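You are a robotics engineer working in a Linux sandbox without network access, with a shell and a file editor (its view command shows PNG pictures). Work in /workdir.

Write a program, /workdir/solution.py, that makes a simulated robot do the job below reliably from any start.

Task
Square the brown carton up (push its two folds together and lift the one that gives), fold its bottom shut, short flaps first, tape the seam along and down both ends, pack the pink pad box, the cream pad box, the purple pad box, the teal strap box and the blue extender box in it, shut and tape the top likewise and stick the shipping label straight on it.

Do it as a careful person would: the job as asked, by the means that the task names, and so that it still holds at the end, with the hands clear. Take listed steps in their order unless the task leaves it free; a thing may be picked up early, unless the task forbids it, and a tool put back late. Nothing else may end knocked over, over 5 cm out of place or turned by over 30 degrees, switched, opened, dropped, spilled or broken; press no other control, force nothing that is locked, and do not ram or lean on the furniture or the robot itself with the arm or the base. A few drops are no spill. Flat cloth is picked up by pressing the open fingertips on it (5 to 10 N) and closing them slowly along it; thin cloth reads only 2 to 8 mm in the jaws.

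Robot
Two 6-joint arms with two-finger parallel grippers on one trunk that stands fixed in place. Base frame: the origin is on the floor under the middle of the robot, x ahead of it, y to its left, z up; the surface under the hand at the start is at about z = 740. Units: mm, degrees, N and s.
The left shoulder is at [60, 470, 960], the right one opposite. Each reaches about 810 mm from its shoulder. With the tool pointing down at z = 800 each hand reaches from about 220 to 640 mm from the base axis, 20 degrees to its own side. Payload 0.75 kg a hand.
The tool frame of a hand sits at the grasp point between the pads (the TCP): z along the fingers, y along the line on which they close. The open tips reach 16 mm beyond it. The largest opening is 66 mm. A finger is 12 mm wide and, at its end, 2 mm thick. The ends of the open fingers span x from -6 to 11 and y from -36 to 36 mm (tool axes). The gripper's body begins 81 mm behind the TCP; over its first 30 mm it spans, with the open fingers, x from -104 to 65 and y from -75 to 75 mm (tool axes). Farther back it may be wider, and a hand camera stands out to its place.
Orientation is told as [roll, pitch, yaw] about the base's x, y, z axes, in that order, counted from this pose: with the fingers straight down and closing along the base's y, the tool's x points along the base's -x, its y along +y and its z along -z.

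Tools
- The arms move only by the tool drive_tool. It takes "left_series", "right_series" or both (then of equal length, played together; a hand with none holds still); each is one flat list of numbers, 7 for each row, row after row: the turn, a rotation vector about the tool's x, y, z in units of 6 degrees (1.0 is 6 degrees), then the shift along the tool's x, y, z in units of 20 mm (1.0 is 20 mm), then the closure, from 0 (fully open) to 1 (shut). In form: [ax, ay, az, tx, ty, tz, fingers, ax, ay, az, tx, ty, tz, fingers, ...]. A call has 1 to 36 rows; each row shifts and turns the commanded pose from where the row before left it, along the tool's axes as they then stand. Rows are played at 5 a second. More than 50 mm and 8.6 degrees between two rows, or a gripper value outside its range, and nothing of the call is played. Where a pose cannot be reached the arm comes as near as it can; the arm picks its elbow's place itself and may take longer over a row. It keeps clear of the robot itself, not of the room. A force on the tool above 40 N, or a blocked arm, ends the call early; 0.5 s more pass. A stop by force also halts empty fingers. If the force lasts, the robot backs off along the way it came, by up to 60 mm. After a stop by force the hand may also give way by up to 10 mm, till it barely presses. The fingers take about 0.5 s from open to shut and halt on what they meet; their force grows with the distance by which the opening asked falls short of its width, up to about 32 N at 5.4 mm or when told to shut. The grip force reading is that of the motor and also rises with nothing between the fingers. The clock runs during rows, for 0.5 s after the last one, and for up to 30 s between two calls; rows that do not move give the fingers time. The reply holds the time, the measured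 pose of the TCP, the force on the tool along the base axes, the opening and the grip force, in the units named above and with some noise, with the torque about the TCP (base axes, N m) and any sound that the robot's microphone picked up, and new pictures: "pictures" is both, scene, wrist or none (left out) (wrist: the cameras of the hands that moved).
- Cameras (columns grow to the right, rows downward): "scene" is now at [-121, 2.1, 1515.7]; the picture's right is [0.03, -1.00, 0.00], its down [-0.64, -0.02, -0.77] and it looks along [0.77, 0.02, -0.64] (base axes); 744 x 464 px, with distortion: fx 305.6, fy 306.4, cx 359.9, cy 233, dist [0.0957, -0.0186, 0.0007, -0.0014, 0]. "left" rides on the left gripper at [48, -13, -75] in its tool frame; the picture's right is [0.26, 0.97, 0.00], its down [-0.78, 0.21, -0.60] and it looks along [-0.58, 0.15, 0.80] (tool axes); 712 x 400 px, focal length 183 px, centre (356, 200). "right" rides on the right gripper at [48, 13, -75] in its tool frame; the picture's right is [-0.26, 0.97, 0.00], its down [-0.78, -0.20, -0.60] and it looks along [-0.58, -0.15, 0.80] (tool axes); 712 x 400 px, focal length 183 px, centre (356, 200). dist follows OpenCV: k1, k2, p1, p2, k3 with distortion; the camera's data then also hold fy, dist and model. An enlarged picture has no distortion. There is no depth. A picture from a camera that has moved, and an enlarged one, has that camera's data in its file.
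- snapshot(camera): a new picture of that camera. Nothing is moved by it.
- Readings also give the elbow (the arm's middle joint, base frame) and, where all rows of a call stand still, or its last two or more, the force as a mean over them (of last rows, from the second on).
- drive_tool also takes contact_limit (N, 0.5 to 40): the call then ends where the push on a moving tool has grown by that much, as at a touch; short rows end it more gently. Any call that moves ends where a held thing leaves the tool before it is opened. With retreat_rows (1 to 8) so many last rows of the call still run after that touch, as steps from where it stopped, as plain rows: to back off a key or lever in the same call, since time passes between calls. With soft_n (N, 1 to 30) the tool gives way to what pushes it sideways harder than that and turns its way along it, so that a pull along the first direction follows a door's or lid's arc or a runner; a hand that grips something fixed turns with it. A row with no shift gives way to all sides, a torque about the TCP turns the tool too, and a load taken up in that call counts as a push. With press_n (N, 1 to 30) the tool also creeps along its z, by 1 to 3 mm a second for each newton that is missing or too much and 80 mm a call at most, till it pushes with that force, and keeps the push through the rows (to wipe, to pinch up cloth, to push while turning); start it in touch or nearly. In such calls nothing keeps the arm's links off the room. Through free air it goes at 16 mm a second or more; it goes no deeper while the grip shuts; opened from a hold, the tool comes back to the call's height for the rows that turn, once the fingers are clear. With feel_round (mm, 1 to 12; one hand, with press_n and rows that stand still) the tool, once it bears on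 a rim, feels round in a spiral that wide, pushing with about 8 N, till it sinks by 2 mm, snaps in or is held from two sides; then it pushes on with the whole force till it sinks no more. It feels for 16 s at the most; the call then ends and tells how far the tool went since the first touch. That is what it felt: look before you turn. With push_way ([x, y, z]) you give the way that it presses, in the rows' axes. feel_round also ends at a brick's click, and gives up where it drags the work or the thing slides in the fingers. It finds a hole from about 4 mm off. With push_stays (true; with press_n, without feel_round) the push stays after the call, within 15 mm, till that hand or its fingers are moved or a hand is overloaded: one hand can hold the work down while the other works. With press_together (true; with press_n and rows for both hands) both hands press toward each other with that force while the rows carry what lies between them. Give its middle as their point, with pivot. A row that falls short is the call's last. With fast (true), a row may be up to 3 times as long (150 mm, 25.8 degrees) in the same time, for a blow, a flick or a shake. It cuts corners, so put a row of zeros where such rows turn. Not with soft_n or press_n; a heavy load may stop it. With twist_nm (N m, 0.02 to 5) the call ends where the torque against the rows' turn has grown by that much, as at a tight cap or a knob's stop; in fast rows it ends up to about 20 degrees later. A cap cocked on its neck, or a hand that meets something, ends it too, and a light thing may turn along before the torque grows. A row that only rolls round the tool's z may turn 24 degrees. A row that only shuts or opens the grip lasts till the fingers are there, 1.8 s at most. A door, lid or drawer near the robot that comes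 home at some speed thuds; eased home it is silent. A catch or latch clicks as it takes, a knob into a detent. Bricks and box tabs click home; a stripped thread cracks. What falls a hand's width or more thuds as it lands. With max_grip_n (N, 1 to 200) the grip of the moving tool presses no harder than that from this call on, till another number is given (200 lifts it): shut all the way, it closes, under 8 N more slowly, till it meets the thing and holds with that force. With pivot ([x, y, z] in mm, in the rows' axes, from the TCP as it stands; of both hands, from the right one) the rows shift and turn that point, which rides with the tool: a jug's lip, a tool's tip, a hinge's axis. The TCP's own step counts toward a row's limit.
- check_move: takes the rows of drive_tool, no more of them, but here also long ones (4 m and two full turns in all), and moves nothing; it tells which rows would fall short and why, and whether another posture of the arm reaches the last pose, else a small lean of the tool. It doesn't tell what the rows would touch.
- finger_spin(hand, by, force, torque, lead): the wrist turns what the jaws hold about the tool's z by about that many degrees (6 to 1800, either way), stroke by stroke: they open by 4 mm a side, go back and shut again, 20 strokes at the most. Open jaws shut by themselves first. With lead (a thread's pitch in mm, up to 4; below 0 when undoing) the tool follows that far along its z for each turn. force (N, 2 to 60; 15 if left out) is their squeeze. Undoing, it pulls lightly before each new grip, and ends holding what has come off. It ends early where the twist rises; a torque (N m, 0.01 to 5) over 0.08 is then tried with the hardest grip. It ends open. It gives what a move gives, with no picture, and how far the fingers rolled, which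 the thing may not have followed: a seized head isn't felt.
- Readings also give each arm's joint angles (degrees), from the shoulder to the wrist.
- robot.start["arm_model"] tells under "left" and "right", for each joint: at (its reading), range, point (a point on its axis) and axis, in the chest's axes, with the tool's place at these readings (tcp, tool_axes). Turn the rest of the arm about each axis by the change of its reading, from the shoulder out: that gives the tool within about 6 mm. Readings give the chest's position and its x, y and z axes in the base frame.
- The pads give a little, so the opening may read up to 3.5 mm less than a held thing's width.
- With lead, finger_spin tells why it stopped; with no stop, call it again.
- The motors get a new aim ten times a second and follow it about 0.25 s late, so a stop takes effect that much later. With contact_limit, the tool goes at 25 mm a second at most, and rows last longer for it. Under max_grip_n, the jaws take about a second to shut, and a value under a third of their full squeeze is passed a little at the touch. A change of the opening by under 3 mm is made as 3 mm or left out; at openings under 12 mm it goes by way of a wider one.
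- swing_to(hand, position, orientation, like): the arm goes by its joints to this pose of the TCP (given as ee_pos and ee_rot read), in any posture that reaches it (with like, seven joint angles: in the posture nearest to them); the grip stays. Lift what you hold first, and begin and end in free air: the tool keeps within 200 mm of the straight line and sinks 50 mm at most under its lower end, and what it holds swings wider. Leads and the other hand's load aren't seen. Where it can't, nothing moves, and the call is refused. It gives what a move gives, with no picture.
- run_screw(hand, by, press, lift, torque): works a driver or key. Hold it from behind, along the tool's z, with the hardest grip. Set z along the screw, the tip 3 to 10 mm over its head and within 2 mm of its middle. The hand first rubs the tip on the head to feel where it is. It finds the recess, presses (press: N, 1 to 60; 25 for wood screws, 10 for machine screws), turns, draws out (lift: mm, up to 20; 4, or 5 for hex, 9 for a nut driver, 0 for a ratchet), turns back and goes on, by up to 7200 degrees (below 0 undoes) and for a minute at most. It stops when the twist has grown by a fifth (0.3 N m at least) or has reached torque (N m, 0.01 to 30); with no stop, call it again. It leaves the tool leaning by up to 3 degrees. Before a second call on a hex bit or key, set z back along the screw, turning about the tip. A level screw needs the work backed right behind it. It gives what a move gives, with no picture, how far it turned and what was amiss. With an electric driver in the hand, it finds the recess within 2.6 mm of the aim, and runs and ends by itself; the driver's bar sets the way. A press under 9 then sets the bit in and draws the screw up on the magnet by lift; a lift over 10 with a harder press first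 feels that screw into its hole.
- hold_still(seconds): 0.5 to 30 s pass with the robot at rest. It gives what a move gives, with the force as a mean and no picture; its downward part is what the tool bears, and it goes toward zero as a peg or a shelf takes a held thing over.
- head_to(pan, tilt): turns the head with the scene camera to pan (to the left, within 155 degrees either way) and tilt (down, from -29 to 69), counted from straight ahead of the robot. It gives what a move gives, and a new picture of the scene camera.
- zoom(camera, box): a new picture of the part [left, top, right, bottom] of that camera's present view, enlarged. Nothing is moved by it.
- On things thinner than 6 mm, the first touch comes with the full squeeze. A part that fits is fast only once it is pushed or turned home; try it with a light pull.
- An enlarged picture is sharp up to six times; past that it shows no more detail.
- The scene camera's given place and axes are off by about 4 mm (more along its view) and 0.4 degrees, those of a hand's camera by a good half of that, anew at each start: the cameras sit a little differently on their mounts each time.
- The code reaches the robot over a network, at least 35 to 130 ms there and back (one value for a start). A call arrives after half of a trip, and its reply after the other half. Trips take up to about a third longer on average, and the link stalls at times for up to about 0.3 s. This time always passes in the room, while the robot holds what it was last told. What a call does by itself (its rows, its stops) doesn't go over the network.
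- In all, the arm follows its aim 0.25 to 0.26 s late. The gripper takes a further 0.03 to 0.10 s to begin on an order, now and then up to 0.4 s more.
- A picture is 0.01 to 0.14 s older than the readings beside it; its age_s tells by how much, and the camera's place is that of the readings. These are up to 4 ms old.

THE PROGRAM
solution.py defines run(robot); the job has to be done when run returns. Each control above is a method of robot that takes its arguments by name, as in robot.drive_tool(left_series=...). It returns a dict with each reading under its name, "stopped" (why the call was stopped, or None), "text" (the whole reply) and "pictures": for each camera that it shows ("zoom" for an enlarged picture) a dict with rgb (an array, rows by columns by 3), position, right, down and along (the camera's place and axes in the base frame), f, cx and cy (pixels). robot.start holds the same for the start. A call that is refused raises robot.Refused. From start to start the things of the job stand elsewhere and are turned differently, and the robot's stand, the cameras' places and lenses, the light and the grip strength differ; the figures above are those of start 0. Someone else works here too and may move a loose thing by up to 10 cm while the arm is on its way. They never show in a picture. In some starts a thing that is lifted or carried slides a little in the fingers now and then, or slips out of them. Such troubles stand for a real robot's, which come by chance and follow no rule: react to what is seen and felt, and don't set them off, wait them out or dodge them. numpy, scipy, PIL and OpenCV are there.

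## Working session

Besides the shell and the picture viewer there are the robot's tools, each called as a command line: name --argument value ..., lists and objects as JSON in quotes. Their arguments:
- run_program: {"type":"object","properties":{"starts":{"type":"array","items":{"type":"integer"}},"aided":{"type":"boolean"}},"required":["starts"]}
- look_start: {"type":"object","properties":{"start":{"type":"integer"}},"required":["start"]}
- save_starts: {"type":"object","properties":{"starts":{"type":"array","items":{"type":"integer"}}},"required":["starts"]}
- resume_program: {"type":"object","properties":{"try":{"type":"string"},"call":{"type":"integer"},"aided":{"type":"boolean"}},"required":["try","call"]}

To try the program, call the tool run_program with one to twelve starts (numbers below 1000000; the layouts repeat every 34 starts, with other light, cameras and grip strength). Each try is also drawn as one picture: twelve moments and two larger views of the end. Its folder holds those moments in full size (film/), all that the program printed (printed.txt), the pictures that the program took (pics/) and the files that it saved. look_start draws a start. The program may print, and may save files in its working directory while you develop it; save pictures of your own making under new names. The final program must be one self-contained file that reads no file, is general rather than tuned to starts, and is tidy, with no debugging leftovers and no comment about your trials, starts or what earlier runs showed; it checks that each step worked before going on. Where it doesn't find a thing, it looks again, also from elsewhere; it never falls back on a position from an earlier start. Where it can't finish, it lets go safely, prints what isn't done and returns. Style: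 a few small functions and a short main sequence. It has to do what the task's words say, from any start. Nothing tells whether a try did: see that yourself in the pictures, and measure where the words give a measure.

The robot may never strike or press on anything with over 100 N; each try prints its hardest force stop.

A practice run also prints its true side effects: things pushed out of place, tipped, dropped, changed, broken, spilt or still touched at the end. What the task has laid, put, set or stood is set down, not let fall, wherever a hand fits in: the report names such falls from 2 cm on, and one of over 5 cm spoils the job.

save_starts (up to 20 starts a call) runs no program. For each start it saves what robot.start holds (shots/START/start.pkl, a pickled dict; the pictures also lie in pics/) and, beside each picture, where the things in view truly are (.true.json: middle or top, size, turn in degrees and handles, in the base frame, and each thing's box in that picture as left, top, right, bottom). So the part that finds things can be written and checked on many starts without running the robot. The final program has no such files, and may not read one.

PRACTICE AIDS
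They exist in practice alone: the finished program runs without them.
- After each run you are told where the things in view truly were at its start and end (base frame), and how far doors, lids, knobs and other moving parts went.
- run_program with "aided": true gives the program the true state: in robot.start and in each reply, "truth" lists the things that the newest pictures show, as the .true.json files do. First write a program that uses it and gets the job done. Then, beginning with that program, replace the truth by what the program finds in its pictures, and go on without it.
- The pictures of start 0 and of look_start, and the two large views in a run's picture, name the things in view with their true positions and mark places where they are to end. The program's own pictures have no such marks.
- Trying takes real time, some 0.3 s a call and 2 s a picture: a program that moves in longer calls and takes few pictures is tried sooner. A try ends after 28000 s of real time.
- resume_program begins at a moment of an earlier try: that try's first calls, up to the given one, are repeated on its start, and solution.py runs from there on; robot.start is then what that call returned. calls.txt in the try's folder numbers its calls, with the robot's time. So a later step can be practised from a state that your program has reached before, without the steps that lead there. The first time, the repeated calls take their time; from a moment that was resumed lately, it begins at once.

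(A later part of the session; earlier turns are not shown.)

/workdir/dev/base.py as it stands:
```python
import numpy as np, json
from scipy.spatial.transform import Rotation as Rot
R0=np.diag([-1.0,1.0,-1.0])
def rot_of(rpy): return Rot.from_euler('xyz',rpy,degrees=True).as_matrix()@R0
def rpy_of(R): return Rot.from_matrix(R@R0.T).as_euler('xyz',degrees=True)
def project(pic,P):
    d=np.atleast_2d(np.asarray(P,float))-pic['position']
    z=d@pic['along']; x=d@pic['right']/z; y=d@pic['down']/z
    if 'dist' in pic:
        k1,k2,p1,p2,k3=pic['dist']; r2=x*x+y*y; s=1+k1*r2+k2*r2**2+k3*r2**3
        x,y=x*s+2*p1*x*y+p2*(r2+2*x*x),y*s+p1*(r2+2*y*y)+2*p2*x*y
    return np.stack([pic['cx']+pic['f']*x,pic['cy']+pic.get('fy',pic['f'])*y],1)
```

View /workdir/runs/004_start0/film.png

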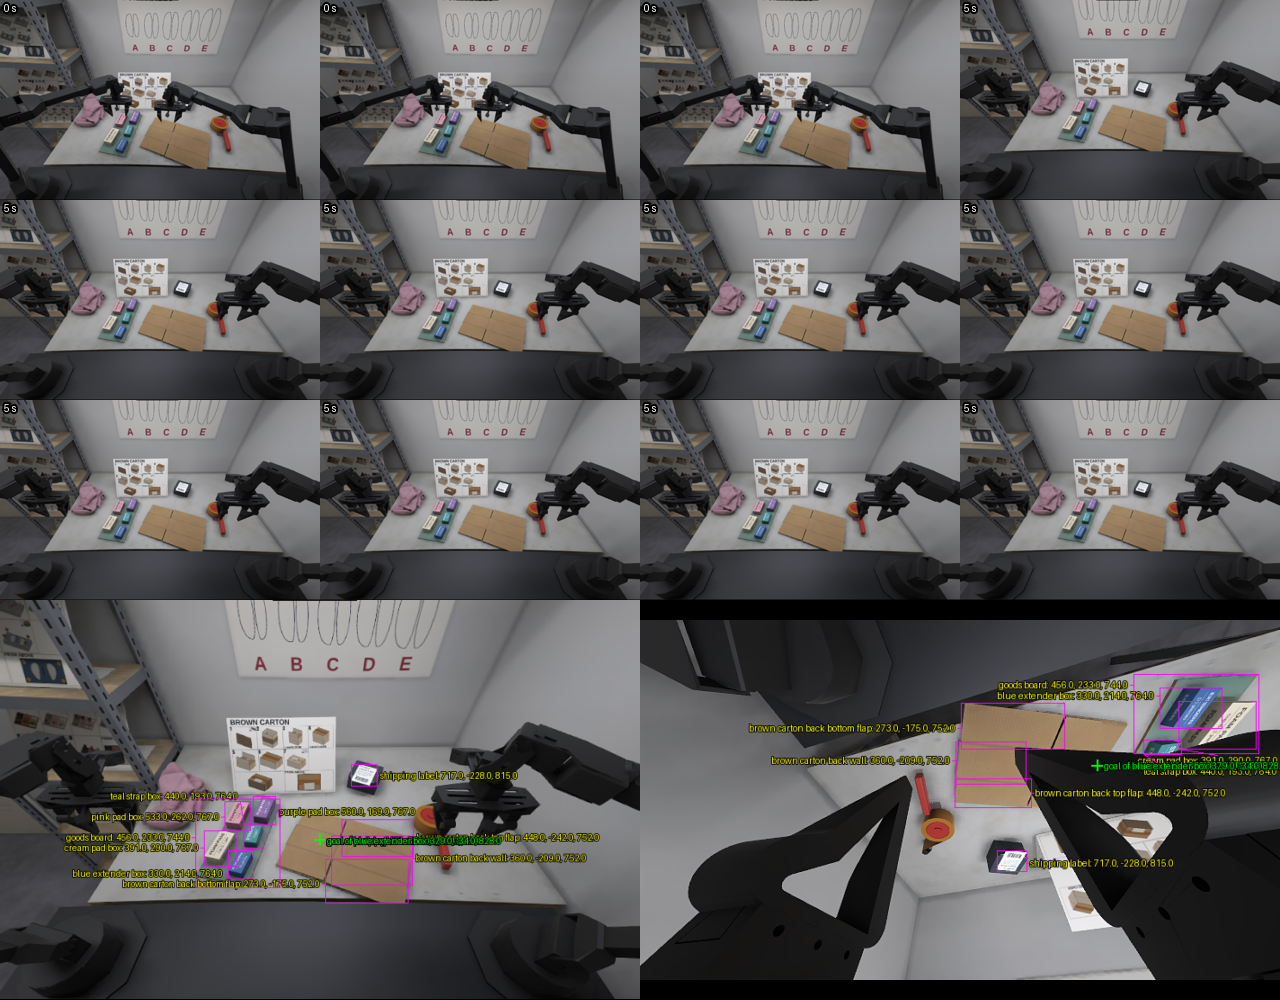

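View /workdir/runs/004_start0/pics/004_zoom.png

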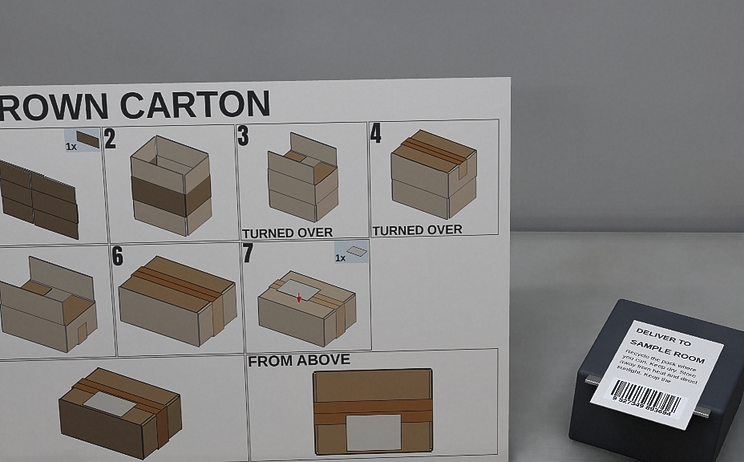

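View /workdir/runs/004_start0/pics/006_zoom.png

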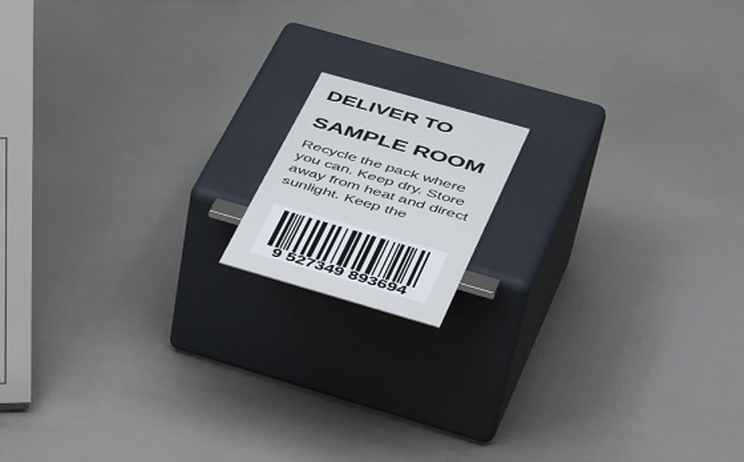

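View /workdir/runs/004_start0/pics/008_zoom.png

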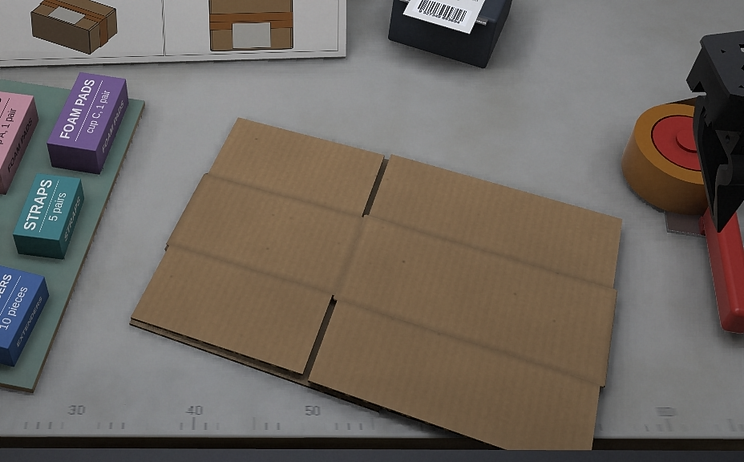

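```bash
cd /workdir; cat dev/base.py > solution.py; cat >> solution.py <<'EOF'
def zoom_at(robot,cam,pic,P,w,asp=.62):
    c=project(pic,P)[0]
    H,W=pic['rgb'].shape[:2]
    box=[max(0,int(c[0]-w)),max(0,int(c[1]-w*asp)),min(W,int(c[0]+w)),min(H,int(c[1]+w*asp))]
    z=robot.zoom(camera=cam,box=box); print(box,z['text']); 
    print([t for t in z.get('truth',[]) if 'gun' in t['name'] or 'feeder' in t['name']])
    return z
def run(robot):
    r=robot.swing_to(hand='left',position=[250,420,1050],orientation=[0,0,0])
    r=robot.swing_to(hand='right',position=[200,-620,1100],orientation=[0,0,0])
    r=robot.head_to(pan=0,tilt=45)
    pic=r['pictures']['scene']
    zoom_at(robot,'scene',pic,[800,70,850],75)
    zoom_at(robot,'scene',pic,[780,70,790],55)
    zoom_at(robot,'scene',pic,[450,-430,770],70)
    for pos,ori in (([400,-430,950],[0,0,0]),([480,-300,850],[-50,0,0]),([480,-580,850],[50,0,0]),([620,-440,900],[0,30,0]),([330,-430,860],[0,-30,0])):
        try:
            robot.swing_to(hand='right',position=[pos[0],pos[1],1000],orientation=ori)
            r=robot.swing_to(hand='right',position=pos,orientation=ori); print(r['text'])
        except robot.Refused as e: print(e); continue
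        r=robot.snapshot(camera='right')
        zoom_at(robot,'right',r['pictures']['right'],[480,-430,770],130)
        robot.swing_to(hand='right',position=[pos[0],pos[1],1000],orientation=ori)
EOF
```

```text
(no output)
```

run_program --starts '[0]' --aided true

```text
start 0: the program ran to its end; ended at 25 s after 27 calls; force stops 1, the hardest at 40 N; side effects: none; picture: runs/005_start0/film.png
truly, at the start (base frame, mm): brown carton middle [421.0, -50.0, 742.0], turned -111.0 degrees; pink pad box middle [533.0, 262.0, 767.0], turned -9.0 degrees; brown carton inside top [379.0, -34.0, 828.0], turned -111.0 degrees; cream pad box middle [391.0, 290.0, 767.0], turned -14.0 degrees; purple pad box middle [560.0, 169.0, 767.0], turned -11.0 degrees; teal strap box middle [440.0, 193.0, 764.0], turned -8.0 degrees; blue extender box middle [330.0, 214.0, 764.0], turned -15.0 degrees; shipping label middle [717.0, -228.0, 815.0], turned -115.0 degrees; brown carton front bottom flap middle [333.0, -17.0, 742.0], turned to 0.0 degrees (shut 90.0, open 0.0); brown carton left bottom flap middle [349.0, 15.0, 749.0], turned to 0.0 degrees (shut 90.0, open 0.0); brown carton left wall middle [433.0, -17.0, 749.0], turned to 2.0 degrees (shut 90.0, open 0.0); goods board middle [456.0, 233.0, 744.0], turned -101.0 degrees; brown carton back bottom flap middle [273.0, -175.0, 752.0], turned to 0.0 degrees (shut 90.0, open 0.0); brown carton back wall middle [360.0, -209.0, 752.0], turned to 178.0 degrees (shut 90.0, open 0.0); brown carton left top flap middle [517.0, -49.0, 749.0], turned to 0.0 degrees (shut 90.0, open 0.0); brown carton front top flap middle [508.0, -83.0, 742.0], turned to 0.0 degrees (shut 90.0, open 0.0)
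truly, at the end (base frame, mm): brown carton middle [421.0, -50.0, 742.0], turned -111.0 degrees; pink pad box middle [533.0, 262.0, 767.0], turned -9.0 degrees; brown carton inside top [379.0, -34.0, 828.0], turned -111.0 degrees; cream pad box middle [391.0, 290.0, 767.0], turned -14.0 degrees; purple pad box middle [560.0, 169.0, 767.0], turned -11.0 degrees; teal strap box middle [440.0, 193.0, 764.0], turned -8.0 degrees; blue extender box middle [330.0, 214.0, 764.0], turned -15.0 degrees; shipping label middle [717.0, -228.0, 815.0], turned -115.0 degrees; red tape gun middle [474.0, -443.0, 769.0], turned -11.0 degrees; brown carton right top flap middle [432.0, -274.0, 745.0], turned to -0.0 degrees (shut 90.0, open 0.0); brown carton back wall middle [360.0, -209.0, 752.0], turned to 178.0 degrees (shut 90.0, open 0.0); brown carton back top flap middle [448.0, -242.0, 752.0], turned to 0.0 degrees (shut 90.0, open 0.0); brown carton back bottom flap middle [273.0, -175.0, 752.0], turned to 0.0 degrees (shut 90.0, open 0.0); goods board middle [456.0, 233.0, 744.0], turned -101.0 degrees
truly, parts that move: brown carton front bottom flap turns from 90 (shut) to 0 (open) degrees: 0 at the start, 0 to 0 on the way, 0 at the end; brown carton left bottom flap turns from 90 (shut) to 0 (open) degrees: 0 at the start, 0 to 0 on the way, 0 at the end; brown carton left wall turns from 90 (shut) to 0 (open) degrees: 2 at the start, 2 to 2 on the way, 2 at the end; brown carton back bottom flap turns from 90 (shut) to 0 (open) degrees: 0 at the start, 0 to 0 on the way, 0 at the end; brown carton back wall turns from 90 (shut) to 0 (open) degrees: 178 at the start, 178 to 178 on the way, 178 at the end; brown carton left top flap turns from 90 (shut) to 0 (open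) degrees: 0 at the start, 0 to 0 on the way, 0 at the end; brown carton front top flap turns from 90 (shut) to 0 (open) degrees: 0 at the start, 0 to 0 on the way, 0 at the end; brown carton back top flap turns from 90 (shut) to 0 (open) degrees: 0 at the start, 0 to 0 on the way, 0 at the end
top_z': [740.0, 798.0], 'handles': [[378.0, -442.0, 769.0]]}, {'name': 'label feeder', 'centre': [740.0, -239.0, 777.0], 'size': [120.0, 118.0, 75.0], 'yaw': -115.0, 'tilt': 0, 'foot_top_z': [740.0, 815.0]}]
clock: 17.9
left_ee_pos: [250.7, 419.6, 1045.4]
left_ee_rot: [0.2, 1.1, 0.2]
left_force: [-0.9, 1.2, -3.1]
left_torque: [-0.12, -0.26, -0.01]
left_gripper_width: 65.9
left_gripper_force: 0.0
left_joint angles: [14.7, -30.1, 0.0, 120.9, 0.1, 90.4, 14.9]
left_elbow: [-36.1, 494.8, 1249.2]
right_ee_pos: [485.0, -564.3, 874.8]
right_ee_rot: [49.7, 1.1, 2.7]
right_force: [-2.9, 2.5, -7.1]
right_torque: [-0.09, -0.24, -0.18]
right_gripper_width: 65.9
right_gripper_force: 0.1
right_joint angles: [-29.6, 40.0, 0.0, 79.5, 39.7, 92.6, -41.8]
right_elbow: [266.9, -587.9, 1152.0]
the right forearm leant on something, up to 28 N
chest position: [0.1, 0.0, 960.2]
chest axes: [[1.0, 0.0, 0.0], [0.0, 1.0, 0.0], [0.0, 0.0, 1.0]]
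head pan, tilt: [0.0, 45.1]
stops so far: 2, the hardest at 40 N
stopped (right hand): the arm was blocked; the commanded pose is now the measured one
[232, 35, 492, 196] 2.48 times; it has an f, cx and cy of its own
[{'name': 'red tape gun', 'centre': [474.0, -443.0, 769.0], 'size': [307.0, 125.0, 58.0], 'yaw': -11.0, 'tilt': 0, 'foot_top_z': [740.0, 798.0], 'handles': [[378.0, -442.0, 769.0]]}, {'name': 'label feeder', 'centre': [740.0, -239.0, 777.0], 'size': [120.0, 118.0, 75.0], 'yaw': -115.0, 'tilt': 0, 'foot_top_z': [740.0, 815.0]}]
it found no way there; nothing moved
clock: 22.9
left_ee_pos: [250.7, 419.6, 1045.7]
left_ee_rot: [0.2, 1.1, 0.2]
left_force: [-0.7, 0.6, -1.1]
left_torque: [-0.09, -0.16, -0.03]
left_gripper_width: 65.9
left_gripper_force: 0.0
left_joint angles: [14.7, -30.1, 0.0, 120.8, 0.1, 90.4, 14.9]
left_elbow: [-36.1, 494.8, 1249.2]
right_ee_pos: [330.7, -431.1, 861.2]
right_ee_rot: [-0.1, -30.1, -0.4]
right_force: [1.1, 0.8, 4.6]
right_torque: [-0.08, 0.19, -0.15]
right_gripper_width: 65.9
right_gripper_force: 0.0
right_joint angles: [13.2, -14.2, 0.0, 154.7, -34.2, 12.3, 45.4]
right_elbow: [44.9, -473.9, 1264.9]
chest position: [0.1, 0.0, 960.2]
chest axes: [[1.0, 0.0, 0.0], [0.0, 1.0, 0.0], [0.0, 0.0, 1.0]]
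head pan, tilt: [0.0, 45.1]
stops so far: 3, the hardest at 40 N
[242, 97, 502, 258] 2.48 times; it has an f, cx and cy of its own
[{'name': 'red tape gun', 'centre': [474.0, -443.0, 769.0], 'size': [307.0, 125.0, 58.0], 'yaw': -11.0, 'tilt': 0, 'foot_top_z': [740.0, 798.0], 'handles': [[378.0, -442.0, 769.0]]}]
```

```bash
cd /workdir; cat > dev/mont.py <<'EOF'
import sys
from PIL import Image, ImageDraw
out=sys.argv[1]; cols=int(sys.argv[2]); fs=sys.argv[3:]
ims=[Image.open(f).convert('RGB') for f in fs]
w=max(i.width for i in ims); h=max(i.height for i in ims)
sc=min(1,1600/(w*cols))
w2,h2=int(w*sc),int(h*sc)
W=Image.new('RGB',(w2*cols,h2*((len(ims)+cols-1)//cols)))
for k,(f,i) in enumerate(zip(fs,ims)):
    i=i.resize((int(i.width*sc),int(i.height*sc)),Image.LANCZOS); ImageDraw.Draw(i).text((2,2),f.split('/')[-1],fill=(255,255,0))
    W.paste(i,((k%cols)*w2,(k//cols)*h2))
W.save(out)
EOF
ls runs/005_start0/pics/*.png; grep -E "leant|stopped|stops|^right_ee|right_elbow" runs/005_start0/printed.txt; python3 dev/mont.py view/a.png 2 runs/005_start0/pics/*_zoom.png
```

```text
runs/005_start0/pics/000_left.png
runs/005_start0/pics/000_right.png
runs/005_start0/pics/000_scene.png
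runs/005_start0/pics/003_scene.png
runs/005_start0/pics/004_zoom.png
runs/005_start0/pics/005_zoom.png
runs/005_start0/pics/006_zoom.png
runs/005_start0/pics/009_right.png
runs/005_start0/pics/010_zoom.png
runs/005_start0/pics/015_right.png
runs/005_start0/pics/016_zoom.png
runs/005_start0/pics/021_right.png
runs/005_start0/pics/022_zoom.png
runs/005_start0/pics/027_right.png
runs/005_start0/pics/029_zoom.png
right_ee_pos: [400.1, -430.9, 950.6]
right_ee_rot: [0.0, 0.1, 0.1]
right_elbow: [123.1, -462.8, 1259.0]
right_ee_pos: [480.0, -301.3, 848.8]
right_ee_rot: [-50.3, 0.4, 0.1]
right_elbow: [270.1, -308.8, 1115.1]
right_ee_pos: [485.0, -564.3, 874.8]
right_ee_rot: [49.7, 1.1, 2.7]
right_elbow: [266.9, -587.9, 1152.0]
the right forearm leant on something, up to 28 N
stops so far: 2, the hardest at 40 N
stopped (right hand): the arm was blocked; the commanded pose is now the measured one
right_ee_pos: [330.7, -431.1, 861.2]
right_ee_rot: [-0.1, -30.1, -0.4]
right_elbow: [44.9, -473.9, 1264.9]
stops so far: 3, the hardest at 40 N
```

View /workdir/view/a.png

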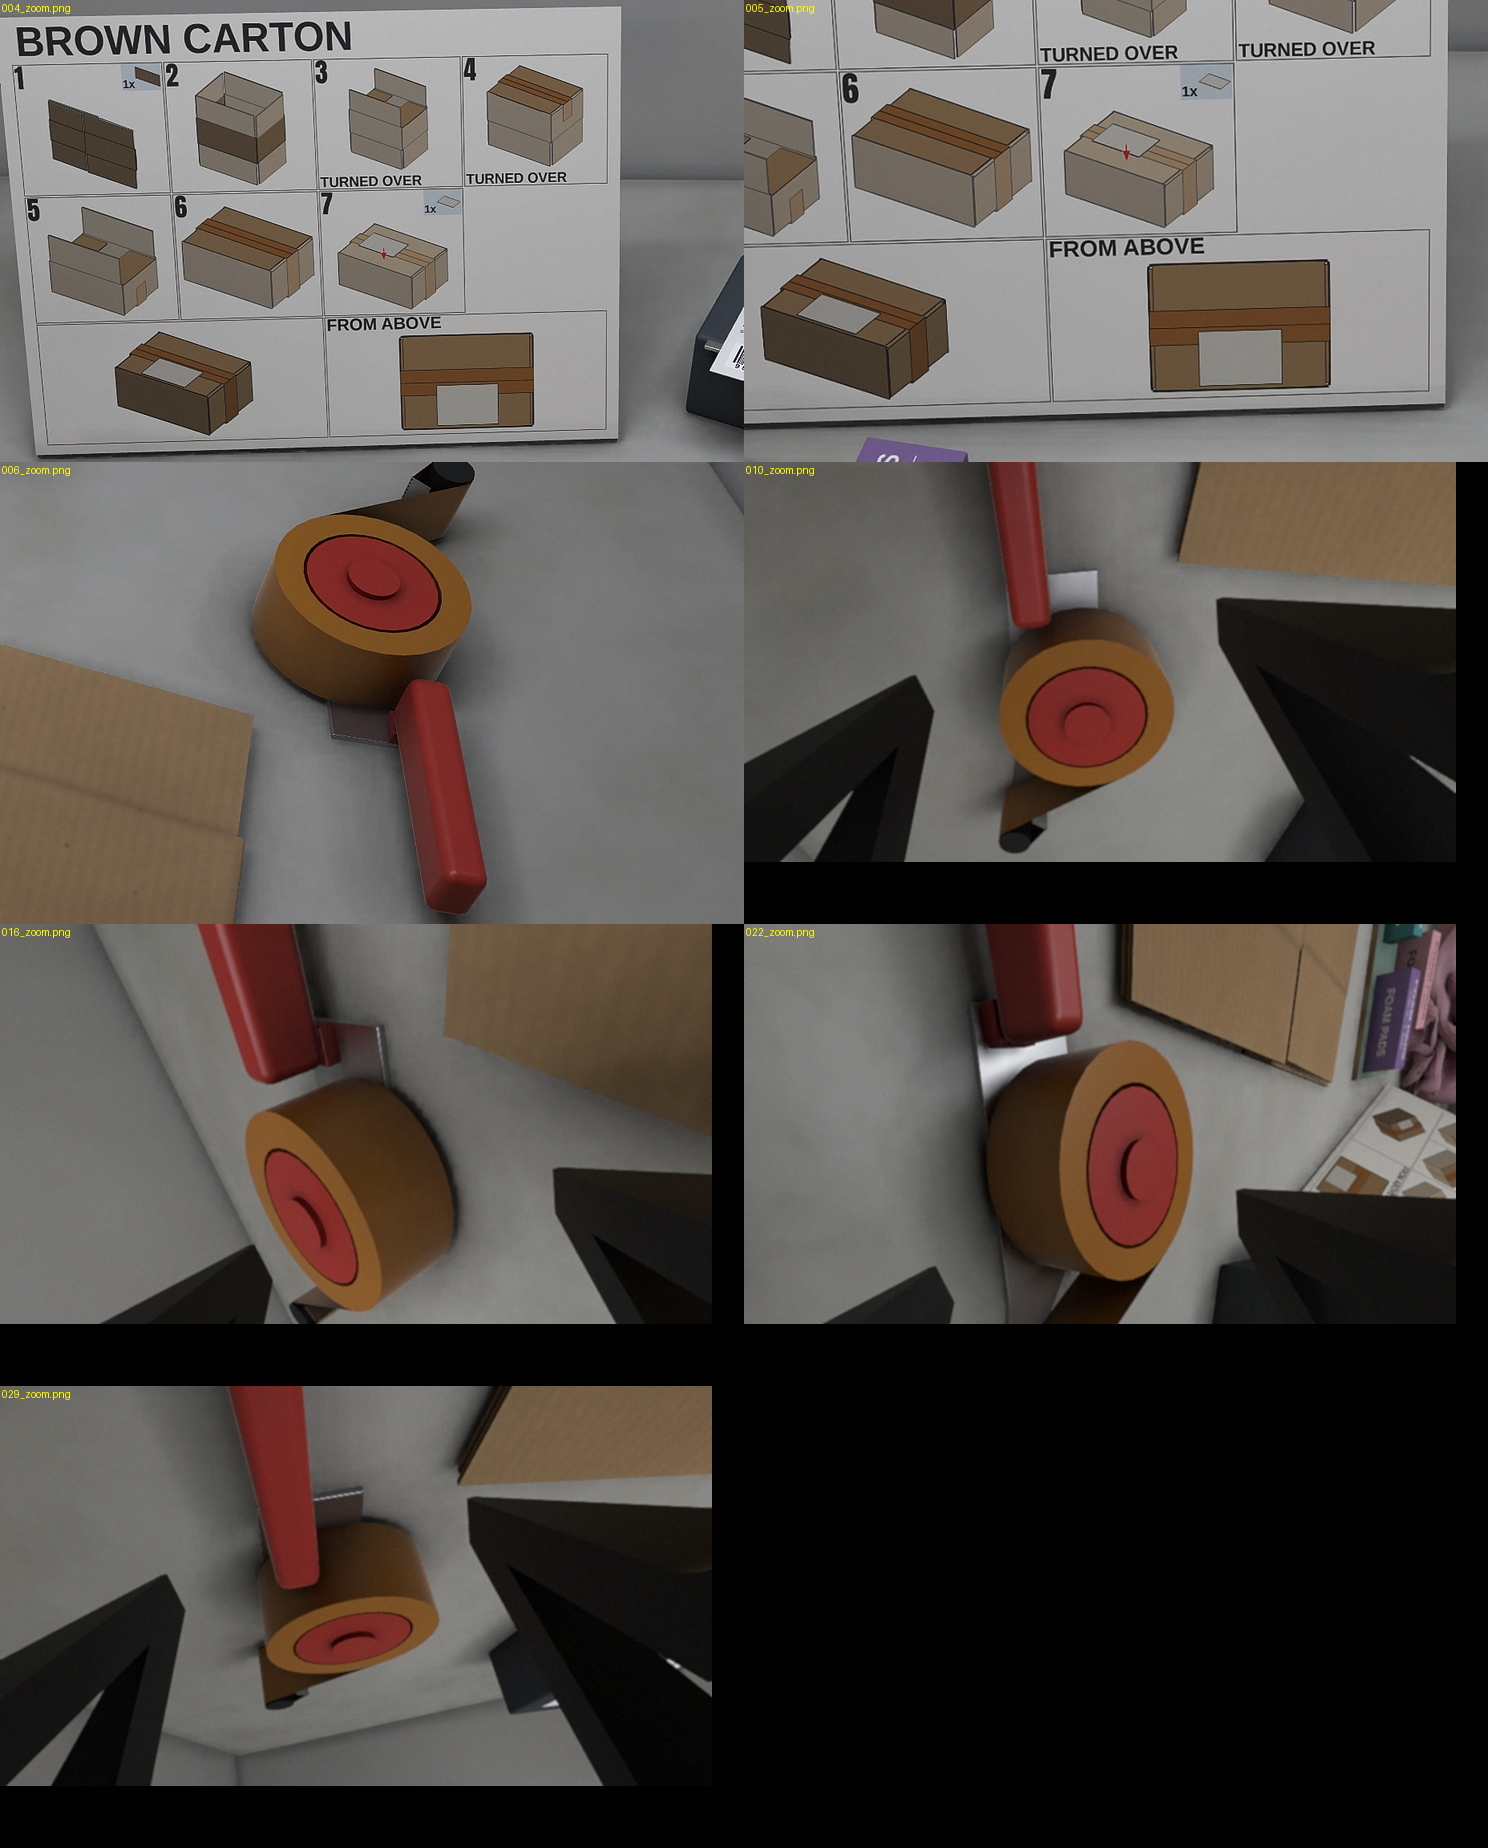

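```bash
cd /workdir
cat > dev/base.py <<'EOF'
import numpy as np, json, time
from scipy.spatial.transform import Rotation as Rot
np.set_printoptions(precision=1,suppress=True,linewidth=200)
R0=np.diag([-1.0,1.0,-1.0])
UP=np.array([0,0,1.0])
HANDS=('left','right')
def V(*a): return np.array(a,float)
def unit(v): v=np.asarray(v,float); return v/np.linalg.norm(v)
def turn(axis,deg): return Rot.from_rotvec(unit(axis)*np.radians(deg)).as_matrix()
def rot_of(rpy): return Rot.from_euler('xyz',rpy,degrees=True).as_matrix()@R0
def rpy_of(R): return Rot.from_matrix(R@R0.T).as_euler('xyz',degrees=True)
def frame(z,y):
    z=unit(z); y=unit(np.asarray(y,float)-np.dot(y,z)*z); return np.column_stack([np.cross(y,z),y,z])
def project(pic,P):
    d=np.atleast_2d(np.asarray(P,float))-pic['position']
    z=d@pic['along']; x=d@pic['right']/z; y=d@pic['down']/z
    if 'dist' in pic:
        k1,k2,p1,p2,k3=pic['dist']; r2=x*x+y*y; s=1+k1*r2+k2*r2**2+k3*r2**3
        x,y=x*s+2*p1*x*y+p2*(r2+2*x*x),y*s+p1*(r2+2*y*y)+2*p2*x*y
    return np.stack([pic['cx']+pic['f']*x,pic['cy']+pic.get('fy',pic['f'])*y],1)
SH={'left':V(60,470,960),'right':V(60,-470,960)}
def ik(hand,p,R,flip=False):
    """joint angles (waist heading, shoulder, elbow, roll, pitch, roll) or None"""
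    w=p-200*R[:,2]-SH[hand]; d=np.linalg.norm(w); a,b=305.9,300.0
    if d>a+b-0.5: return None
    head=np.arctan2(w[1],w[0]); rho=np.hypot(w[0],w[1])
    lean=np.arctan2(rho,w[2]); up=lean-np.arccos((a*a+d*d-b*b)/(2*a*d)); fore=lean+np.arccos((b*b+d*d-a*a)/(2*b*d))
    F=turn([0,0,1],np.degrees(head))@turn([0,1,0],np.degrees(fore))
    M=F.T@R
    e=Rot.from_matrix(M).as_euler('ZYZ',degrees=True)
    if flip: e=np.array([(e[0]+360)%360-180,-e[1],(e[2]+360)%360-180])
    q2=np.degrees(up)-11.31
    return V(np.degrees(head),q2,np.degrees(fore)-q2,*e)
def joints(hand,q):
    s=-1 if hand=='left' else 1
    return [s*q[0],q[1],0,q[2],s*q[3],q[4],s*q[5]]
class Rig:
    def __init__(s,robot):
        s.robot=robot; s.last=robot.start; s.verbose=True; s.truth={}
        s.cmd={h:s.pose(h) for h in HANDS}; s.grip={h:0.0 for h in HANDS}; s.n=0
        s.note(robot.start)
    def pose(s,h): return V(*s.last[h+'_ee_pos']),rot_of(s.last[h+'_ee_rot'])
    def force(s,h): return V(*s.last[h+'_force'])
    def note(s,r):
        s.seen=[t['name'] for t in r.get('truth',[])]
        for t in r.get('truth',[]): s.truth[t['name']]=t
    def call(s,name,**kw):
        r=getattr(s.robot,name)(**kw); s.n+=1; s.note(r)
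        if 'left_ee_pos' in r:
            s.last=r
            extra=[l for l in r['text'].split('\n') if not l.startswith(('clock','left_','right_','chest','head pan','stops so far'))]
            if extra: print('  !',s.n,extra)
        return r
    def show(s,tag='',hands=HANDS):
        print(f"[{s.n}] {tag} t={s.last['clock']}",*[f"{h[0].upper()} p{s.pose(h)[0]} e{s.pose(h)[0]-s.cmd[h][0]} er{np.degrees(Rot.from_matrix(s.pose(h)[1]@s.cmd[h][1].T).as_rotvec())} F{s.force(h)} w{s.last[h+'_gripper_width']}" for h in hands])
    def swing(s,h,p,R,flip=None):
        kw={}
        if flip is not None: kw['like']=[float(x) for x in joints(h,ik(h,V(*p),R,flip))]
        r=s.call('swing_to',hand=h,position=[float(x) for x in p],orientation=[float(x) for x in rpy_of(R)],**kw)
        s.cmd[h]=s.pose(h) if r['stopped'] else (V(*p),R)
        return r
    def play(s,paths,**kw):
        """paths: hand -> list of (p,R[,grip]) one per row"""
        n=max(len(v) for v in paths.values())
        for k in range(0,n,36):
            a={}
            for h,path in paths.items():
                rows=[]; p,R=s.cmd[h]
                for i in range(k,min(n,k+36)):
                    w=path[min(i,len(path)-1)]
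                    if len(w)>2: s.grip[h]=w[2]
                    rows+=[*np.degrees(Rot.from_matrix(R.T@w[1]).as_rotvec())/6,*(R.T@(w[0]-p))/20,s.grip[h]]
                    p,R=V(*w[0]),w[1]
                a[h+'_series']=[float(x) for x in rows]; s.cmd[h]=(p,R)
            r=s.call('drive_tool',**a,**kw)
            if r['stopped'] or 'press_n' in kw or 'soft_n' in kw:
                for h in paths: s.cmd[h]=s.pose(h)
            if r['stopped']: break
        return r
    def line(s,h,*ways,step=35,deg=8,start=None,n=None):
        out=[]; p,R=start or s.cmd[h]
        for w in ways:
            p1=p if w[0] is None else V(*w[0]); R1=R if len(w)<2 or w[1] is None else w[1]
            rv=Rot.from_matrix(R.T@R1).as_rotvec()
            m=n or max(1,int(np.ceil(max(np.linalg.norm(p1-p)/step,np.degrees(np.linalg.norm(rv))/deg))))
            out+=[(p+(p1-p)*i/m,R@Rot.from_rotvec(rv*i/m).as_matrix(),*w[2:]) for i in range(1,m+1)]
            p,R=p1,R1
        return out
    def go(s,h,p=None,R=None,grip=None,step=35,deg=8,**kw):
        return s.play({h:s.line(h,(p,R) if grip is None else (p,R,grip),step=step,deg=deg)},**kw)
    def by(s,h,d,**kw): return s.go(h,s.cmd[h][0]+V(*d),**kw)
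    def both(s,l,r,step=35,deg=8,**kw):
        n=max(len(s.line('left',l,step=step,deg=deg)),len(s.line('right',r,step=step,deg=deg)))
        return s.play({'left':s.line('left',l,n=n),'right':s.line('right',r,n=n)},**kw)
    def fingers(s,h,g,n=3,**kw): return s.play({h:[(*s.cmd[h],g)]*n},**kw)
    def snap(s,cam='scene'):
        return s.call('snapshot',camera=cam)['pictures'][cam]
    def head(s,pan,tilt):
        s.scene=s.call('head_to',pan=pan,tilt=tilt)['pictures']['scene']; return s.scene
    def zoom(s,P,half,cam='scene',pic=None):
        pic=pic or s.scene; c=project(pic,P)[0]; H,W=pic['rgb'].shape[:2]
        w=half*pic['f']/((V(*P)-pic['position'])@pic['along']); h=w*H/W
        box=[max(0,int(c[0]-w)),max(0,int(c[1]-h)),min(W,int(c[0]+w)),min(H,int(c[1]+h))]
        return s.call('zoom',camera=cam,box=box)['pictures']['zoom']
    def carton(s,tag=''):
        T=s.truth; c=T.get('brown carton',{})
        print(f'[{s.n}]',tag,'carton','' if 'brown carton' in s.seen else '(old)',c.get('centre'),c.get('yaw'),c.get('tilt'),'inside',T.get('brown carton inside',{}).get('top'),{n[13:].replace(' flap','').replace('bottom','b').replace('top','t'):T[n]['now'] for n in s.seen if 'now' in T[n]},[T[n] for n in s.seen if 'tape' in n and 'gun' not in n])
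EOF
cat > dev/e1.py <<'EOF'
def run(robot):
    g=Rig(robot); t0=time.time()
    for h in HANDS: print(h,ik(h,*g.pose(h)),robot.start[h+'_joint angles'])
    c=g.truth['brown carton']; C=V(*c['centre']); C[2]=740
    u=turn(UP,c['yaw'])@V(1,0,0); v=np.cross(UP,u)   # u: to the right along carton, v: away
    print(u,v)
    g.head(0,48)
    L=C-120*u; H=C+120*u; Rr=C+290*u
    RL=frame(-UP+0.35*u,v); RR=frame(-UP-0.35*u,-v)
    print(ik('left',L,RL),ik('right',Rr,RR))
    g.both((L-25*u+150*UP,RL,1),(Rr+25*u+150*UP,RR,1)); g.show('above')
    g.both((L-25*u+40*UP,RL,1),(Rr+25*u+40*UP,RR,1)); g.show('low')
    for h in HANDS:
        g.by(h,(0,0,-40),step=4,contact_limit=5); g.show('touch',[h])
    g.zoom(C+85*u,330); g.carton()
    g.zoom(L,120); g.zoom(Rr,120)
    print(time.time()-t0)
EOF
cat dev/base.py dev/e1.py > solution.py
```

```text
(no output)
```

run_program --starts '[6]' --aided true

```text
start 6: the program ran to its end; ended at 9 s after 8 calls; force stops 0; side effects: none; picture: runs/006_start6/film.png
truly, at the start (base frame, mm): brown carton middle [420.0, -65.0, 742.0], turned -90.0 degrees; pink pad box middle [493.0, 284.0, 767.0], turned 3.0 degrees; brown carton inside top [375.0, -65.0, 828.0], turned -90.0 degrees; cream pad box middle [348.0, 282.0, 767.0], turned -2.0 degrees; purple pad box middle [538.0, 198.0, 767.0], turned 1.0 degrees; teal strap box middle [415.0, 197.0, 764.0], turned 4.0 degrees; blue extender box middle [303.0, 196.0, 764.0], turned -3.0 degrees; shipping label middle [654.0, -275.0, 815.0], turned -90.0 degrees; goods board middle [423.0, 240.0, 744.0], turned -89.0 degrees; brown carton left bottom flap middle [330.0, -30.0, 749.0], turned to 0.0 degrees (shut 90.0, open 0.0); brown carton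 front bottom flap middle [326.0, -65.0, 742.0], turned to 0.0 degrees (shut 90.0, open 0.0); brown carton left wall middle [420.0, -30.0, 749.0], turned to 2.0 degrees (shut 90.0, open 0.0); brown carton back bottom flap middle [326.0, -235.0, 752.0], turned to 0.0 degrees (shut 90.0, open 0.0); brown carton back wall middle [420.0, -235.0, 752.0], turned to 178.0 degrees (shut 90.0, open 0.0); brown carton left top flap middle [510.0, -30.0, 749.0], turned to 0.0 degrees (shut 90.0, open 0.0); brown carton front top flap middle [514.0, -65.0, 742.0], turned to 0.0 degrees (shut 90.0, open 0.0)
truly, at the end (base frame, mm): brown carton middle [420.0, -65.0, 742.0], turned -90.0 degrees; pink pad box middle [493.0, 284.0, 767.0], turned 3.0 degrees; brown carton inside top [375.0, -65.0, 828.0], turned -90.0 degrees; cream pad box middle [348.0, 282.0, 767.0], turned -2.0 degrees; purple pad box middle [538.0, 198.0, 767.0], turned 1.0 degrees; teal strap box middle [415.0, 197.0, 764.0], turned 4.0 degrees; blue extender box middle [303.0, 196.0, 764.0], turned -3.0 degrees; shipping label middle [654.0, -275.0, 815.0], turned -90.0 degrees; red tape gun middle [440.0, -455.0, 769.0], turned 10.0 degrees; brown carton right wall middle [420.0, -270.0, 745.0], turned to 2.0 degrees (shut 90.0, open 0.0); brown carton left wall middle [420.0, -30.0, 749.0], turned to 2.0 degrees (shut 90.0, open 0.0); brown carton right bottom flap middle [330.0, -270.0, 745.0], turned to -0.0 degrees (shut 90.0, open 0.0); brown carton back wall middle [420.0, -235.0, 752.0], turned to 178.0 degrees (shut 90.0, open 0.0); brown carton left top flap middle [510.0, -30.0, 749.0], turned to 0.0 degrees (shut 90.0, open 0.0); brown carton left bottom flap middle [330.0, -30.0, 749.0],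 turned to 0.0 degrees (shut 90.0, open 0.0); goods board middle [423.0, 240.0, 744.0], turned -89.0 degrees
truly, parts that move: brown carton left bottom flap turns from 90 (shut) to 0 (open) degrees: 0 at the start, 0 to 0 on the way, 0 at the end; brown carton front bottom flap turns from 90 (shut) to 0 (open) degrees: 0 at the start, 0 to 0 on the way, 0 at the end; brown carton left wall turns from 90 (shut) to 0 (open) degrees: 2 at the start, 2 to 2 on the way, 2 at the end; brown carton back bottom flap turns from 90 (shut) to 0 (open) degrees: 0 at the start, 0 to 0 on the way, 0 at the end; brown carton back wall turns from 90 (shut) to 0 (open) degrees: 178 at the start, 178 to 178 on the way, 178 at the end; brown carton left top flap turns from 90 (shut) to 0 (open) degrees: 0 at the start, 0 to 0 on the way, 0 at the end; brown carton front top flap turns from 90 (shut) to 0 (open) degrees: 0 at the start, 0 to 0 on the way, 0 at the end; brown carton right bottom flap turns from 90 (shut) to 0 (open) degrees: -0 at the start, -0 to -0 on the way, -0 at the end
left [-41.5  10.7  80.   -0.   90.1 -41.5] [41.4, 10.8, 0.0, 80.0, 0.1, 90.1, 41.4]
right [61.  20.  61.2 -0.2 99.5 60.8] [60.9, 20.0, 0.0, 61.2, -0.1, 99.5, 60.8]
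[ 0. -1.  0.] [ 1.  0. -0.]
[-44.1  48.6  79.3 -21.5  40.4  60.9] [   7.7   31.3  117.3   35.9   34.  -112.7]
  ! 2 ["left joints allow a turn about the tool's z of: [120.0, -230.0]", "right joints allow a turn about the tool's z of: [270.0, -70.0]"]
[2] above t=4.3 L p[416.5  82.2 892.4] e[-3.5  2.2  2.4] er[ 0.1 -0.  -0. ] F[-14.7  11.1   0.6] w0.0 R p[ 418.1 -375.   890.7] e[-1.9  5.   0.7] er[ 0.8 -0.1 -0.1] F[-11.4   1.3  -0.2] w0.0
  ! 3 ["left joints allow a turn about the tool's z of: [110.0, -230.0]", "right joints allow a turn about the tool's z of: [280.0, -60.0]"]
[3] low t=5.7 L p[421.3  78.9 786.3] e[ 1.3 -1.1  6.3] er[-0.4 -0.7 -0.1] F[ 1.9 -3.1  4.7] w0.0 R p[ 422.  -374.9  783.1] e[2.  5.1 3.1] er[ 0.9 -0.4  0.4] F[2.8 1.3 4.4] w0.0
  ! 4 ["left joints allow a turn about the tool's z of: [110.0, -240.0]", "stopped in row 7 (left hand): the force on the tool changed by as much as was asked; the commanded pose now lies on the row's line, as far along as the tool got"]
[4] touch t=7.6 L p[418.1  81.7 762.9] e[0. 0. 0.] er[0. 0. 0.] F[-3.8  3.8 -2.1] w0.0
  ! 5 ["right joints allow a turn about the tool's z of: [280.0, -60.0]", "stopped in row 3 (right hand): the force on the tool changed by as much as was asked; the commanded pose now lies on the row's line, as far along as the tool got"]
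[5] touch t=8.8 R p[ 421.6 -375.6  780.2] e[0. 0. 0.] er[0. 0. 0.] F[-2.8 -0.5 -2.6] w0.0
[6]  carton  [420.0, -65.0, 742.0] -90.0 0 inside [375.0, -65.0, 828.0] {'left wall': 2.0, 'right b': -0.0, 'back wall': 178.0, 'left t': 0.0, 'left b': 0.0, 'back t': 0.0} []
7.877147197723389
```

```bash
cd /workdir; d=$(ls -d runs/* | tail -1); cat $d/printed.txt; python3 dev/mont.py view/a.png 2 $d/pics/*_zoom.png
```

```text
left [-41.5  10.7  80.   -0.   90.1 -41.5] [41.4, 10.8, 0.0, 80.0, 0.1, 90.1, 41.4]
right [61.  20.  61.2 -0.2 99.5 60.8] [60.9, 20.0, 0.0, 61.2, -0.1, 99.5, 60.8]
[ 0. -1.  0.] [ 1.  0. -0.]
[-44.1  48.6  79.3 -21.5  40.4  60.9] [   7.7   31.3  117.3   35.9   34.  -112.7]
  ! 2 ["left joints allow a turn about the tool's z of: [120.0, -230.0]", "right joints allow a turn about the tool's z of: [270.0, -70.0]"]
[2] above t=4.3 L p[416.5  82.2 892.4] e[-3.5  2.2  2.4] er[ 0.1 -0.  -0. ] F[-14.7  11.1   0.6] w0.0 R p[ 418.1 -375.   890.7] e[-1.9  5.   0.7] er[ 0.8 -0.1 -0.1] F[-11.4   1.3  -0.2] w0.0
  ! 3 ["left joints allow a turn about the tool's z of: [110.0, -230.0]", "right joints allow a turn about the tool's z of: [280.0, -60.0]"]
[3] low t=5.7 L p[421.3  78.9 786.3] e[ 1.3 -1.1  6.3] er[-0.4 -0.7 -0.1] F[ 1.9 -3.1  4.7] w0.0 R p[ 422.  -374.9  783.1] e[2.  5.1 3.1] er[ 0.9 -0.4  0.4] F[2.8 1.3 4.4] w0.0
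  ! 4 ["left joints allow a turn about the tool's z of: [110.0, -240.0]", "stopped in row 7 (left hand): the force on the tool changed by as much as was asked; the commanded pose now lies on the row's line, as far along as the tool got"]
[4] touch t=7.6 L p[418.1  81.7 762.9] e[0. 0. 0.] er[0. 0. 0.] F[-3.8  3.8 -2.1] w0.0
  ! 5 ["right joints allow a turn about the tool's z of: [280.0, -60.0]", "stopped in row 3 (right hand): the force on the tool changed by as much as was asked; the commanded pose now lies on the row's line, as far along as the tool got"]
[5] touch t=8.8 R p[ 421.6 -375.6  780.2] e[0. 0. 0.] er[0. 0. 0.] F[-2.8 -0.5 -2.6] w0.0
[6]  carton  [420.0, -65.0, 742.0] -90.0 0 inside [375.0, -65.0, 828.0] {'left wall': 2.0, 'right b': -0.0, 'back wall': 178.0, 'left t': 0.0, 'left b': 0.0, 'back t': 0.0} []
7.877147197723389
```

View /workdir/view/a.png

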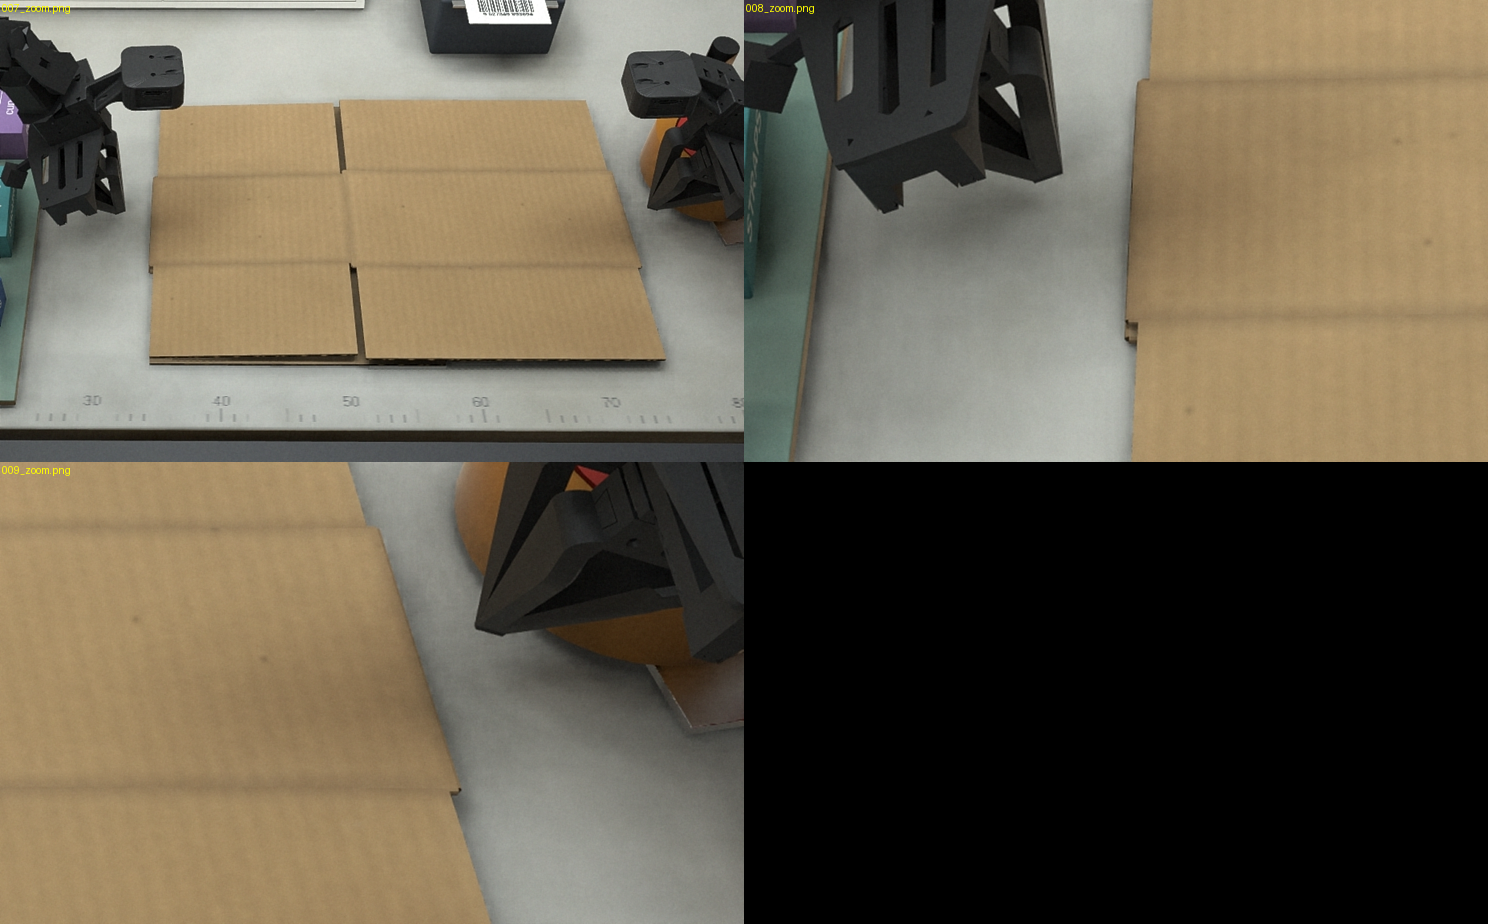

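```bash
cd /workdir; pip list 2>/dev/null | head -30; sed -i "s/'chest','head pan','stops so far'/'chest','head pan','stops so far','left joints','right joints'/" dev/base.py
cat > dev/e2.py <<'EOF'
import cv2
def grid(pic,p,R,a,b,name):
    im=pic['rgb'].copy(); im=np.clip((im/255.0)**0.55*255,0,255).astype(np.uint8)
    for i in range(-120,121,20):
        for j in range(-220,41,20):
            q=project(pic,p+R[:,a]*i+R[:,b]*j)[0]; cv2.circle(im,tuple(int(round(x)) for x in q),2 if i%100==0 and j%100==0 else 1,(255,0,0) if i==0 or j==0 else (0,255,0),-1)
    cv2.imwrite(name,im[:,:,::-1])
def run(robot):
    g=Rig(robot)
    g.go('right',(250,-400,1050)); g.head(0,40)
    P=V(480,20,1020); view=unit(P-g.scene['position'])
    z=V(0,-1,0); z=unit(z-z@view*view)
    for k,(y,a) in enumerate(((view,0),(np.cross(view,z),1))):
        R=frame(z,y); g.swing('left',P+z*90,R); g.show('pose',['left'])
        for gr in ((0,) if k==0 else (0,1)):
            g.fingers('left',gr)
            p,Rm=g.pose('left'); pic=g.zoom(p-90*Rm[:,2],200); grid(pic,p,Rm,a,2,f'grip{k}{gr}.png')
EOF
cat dev/base.py dev/e2.py > solution.py
```

```text
(no output)
```

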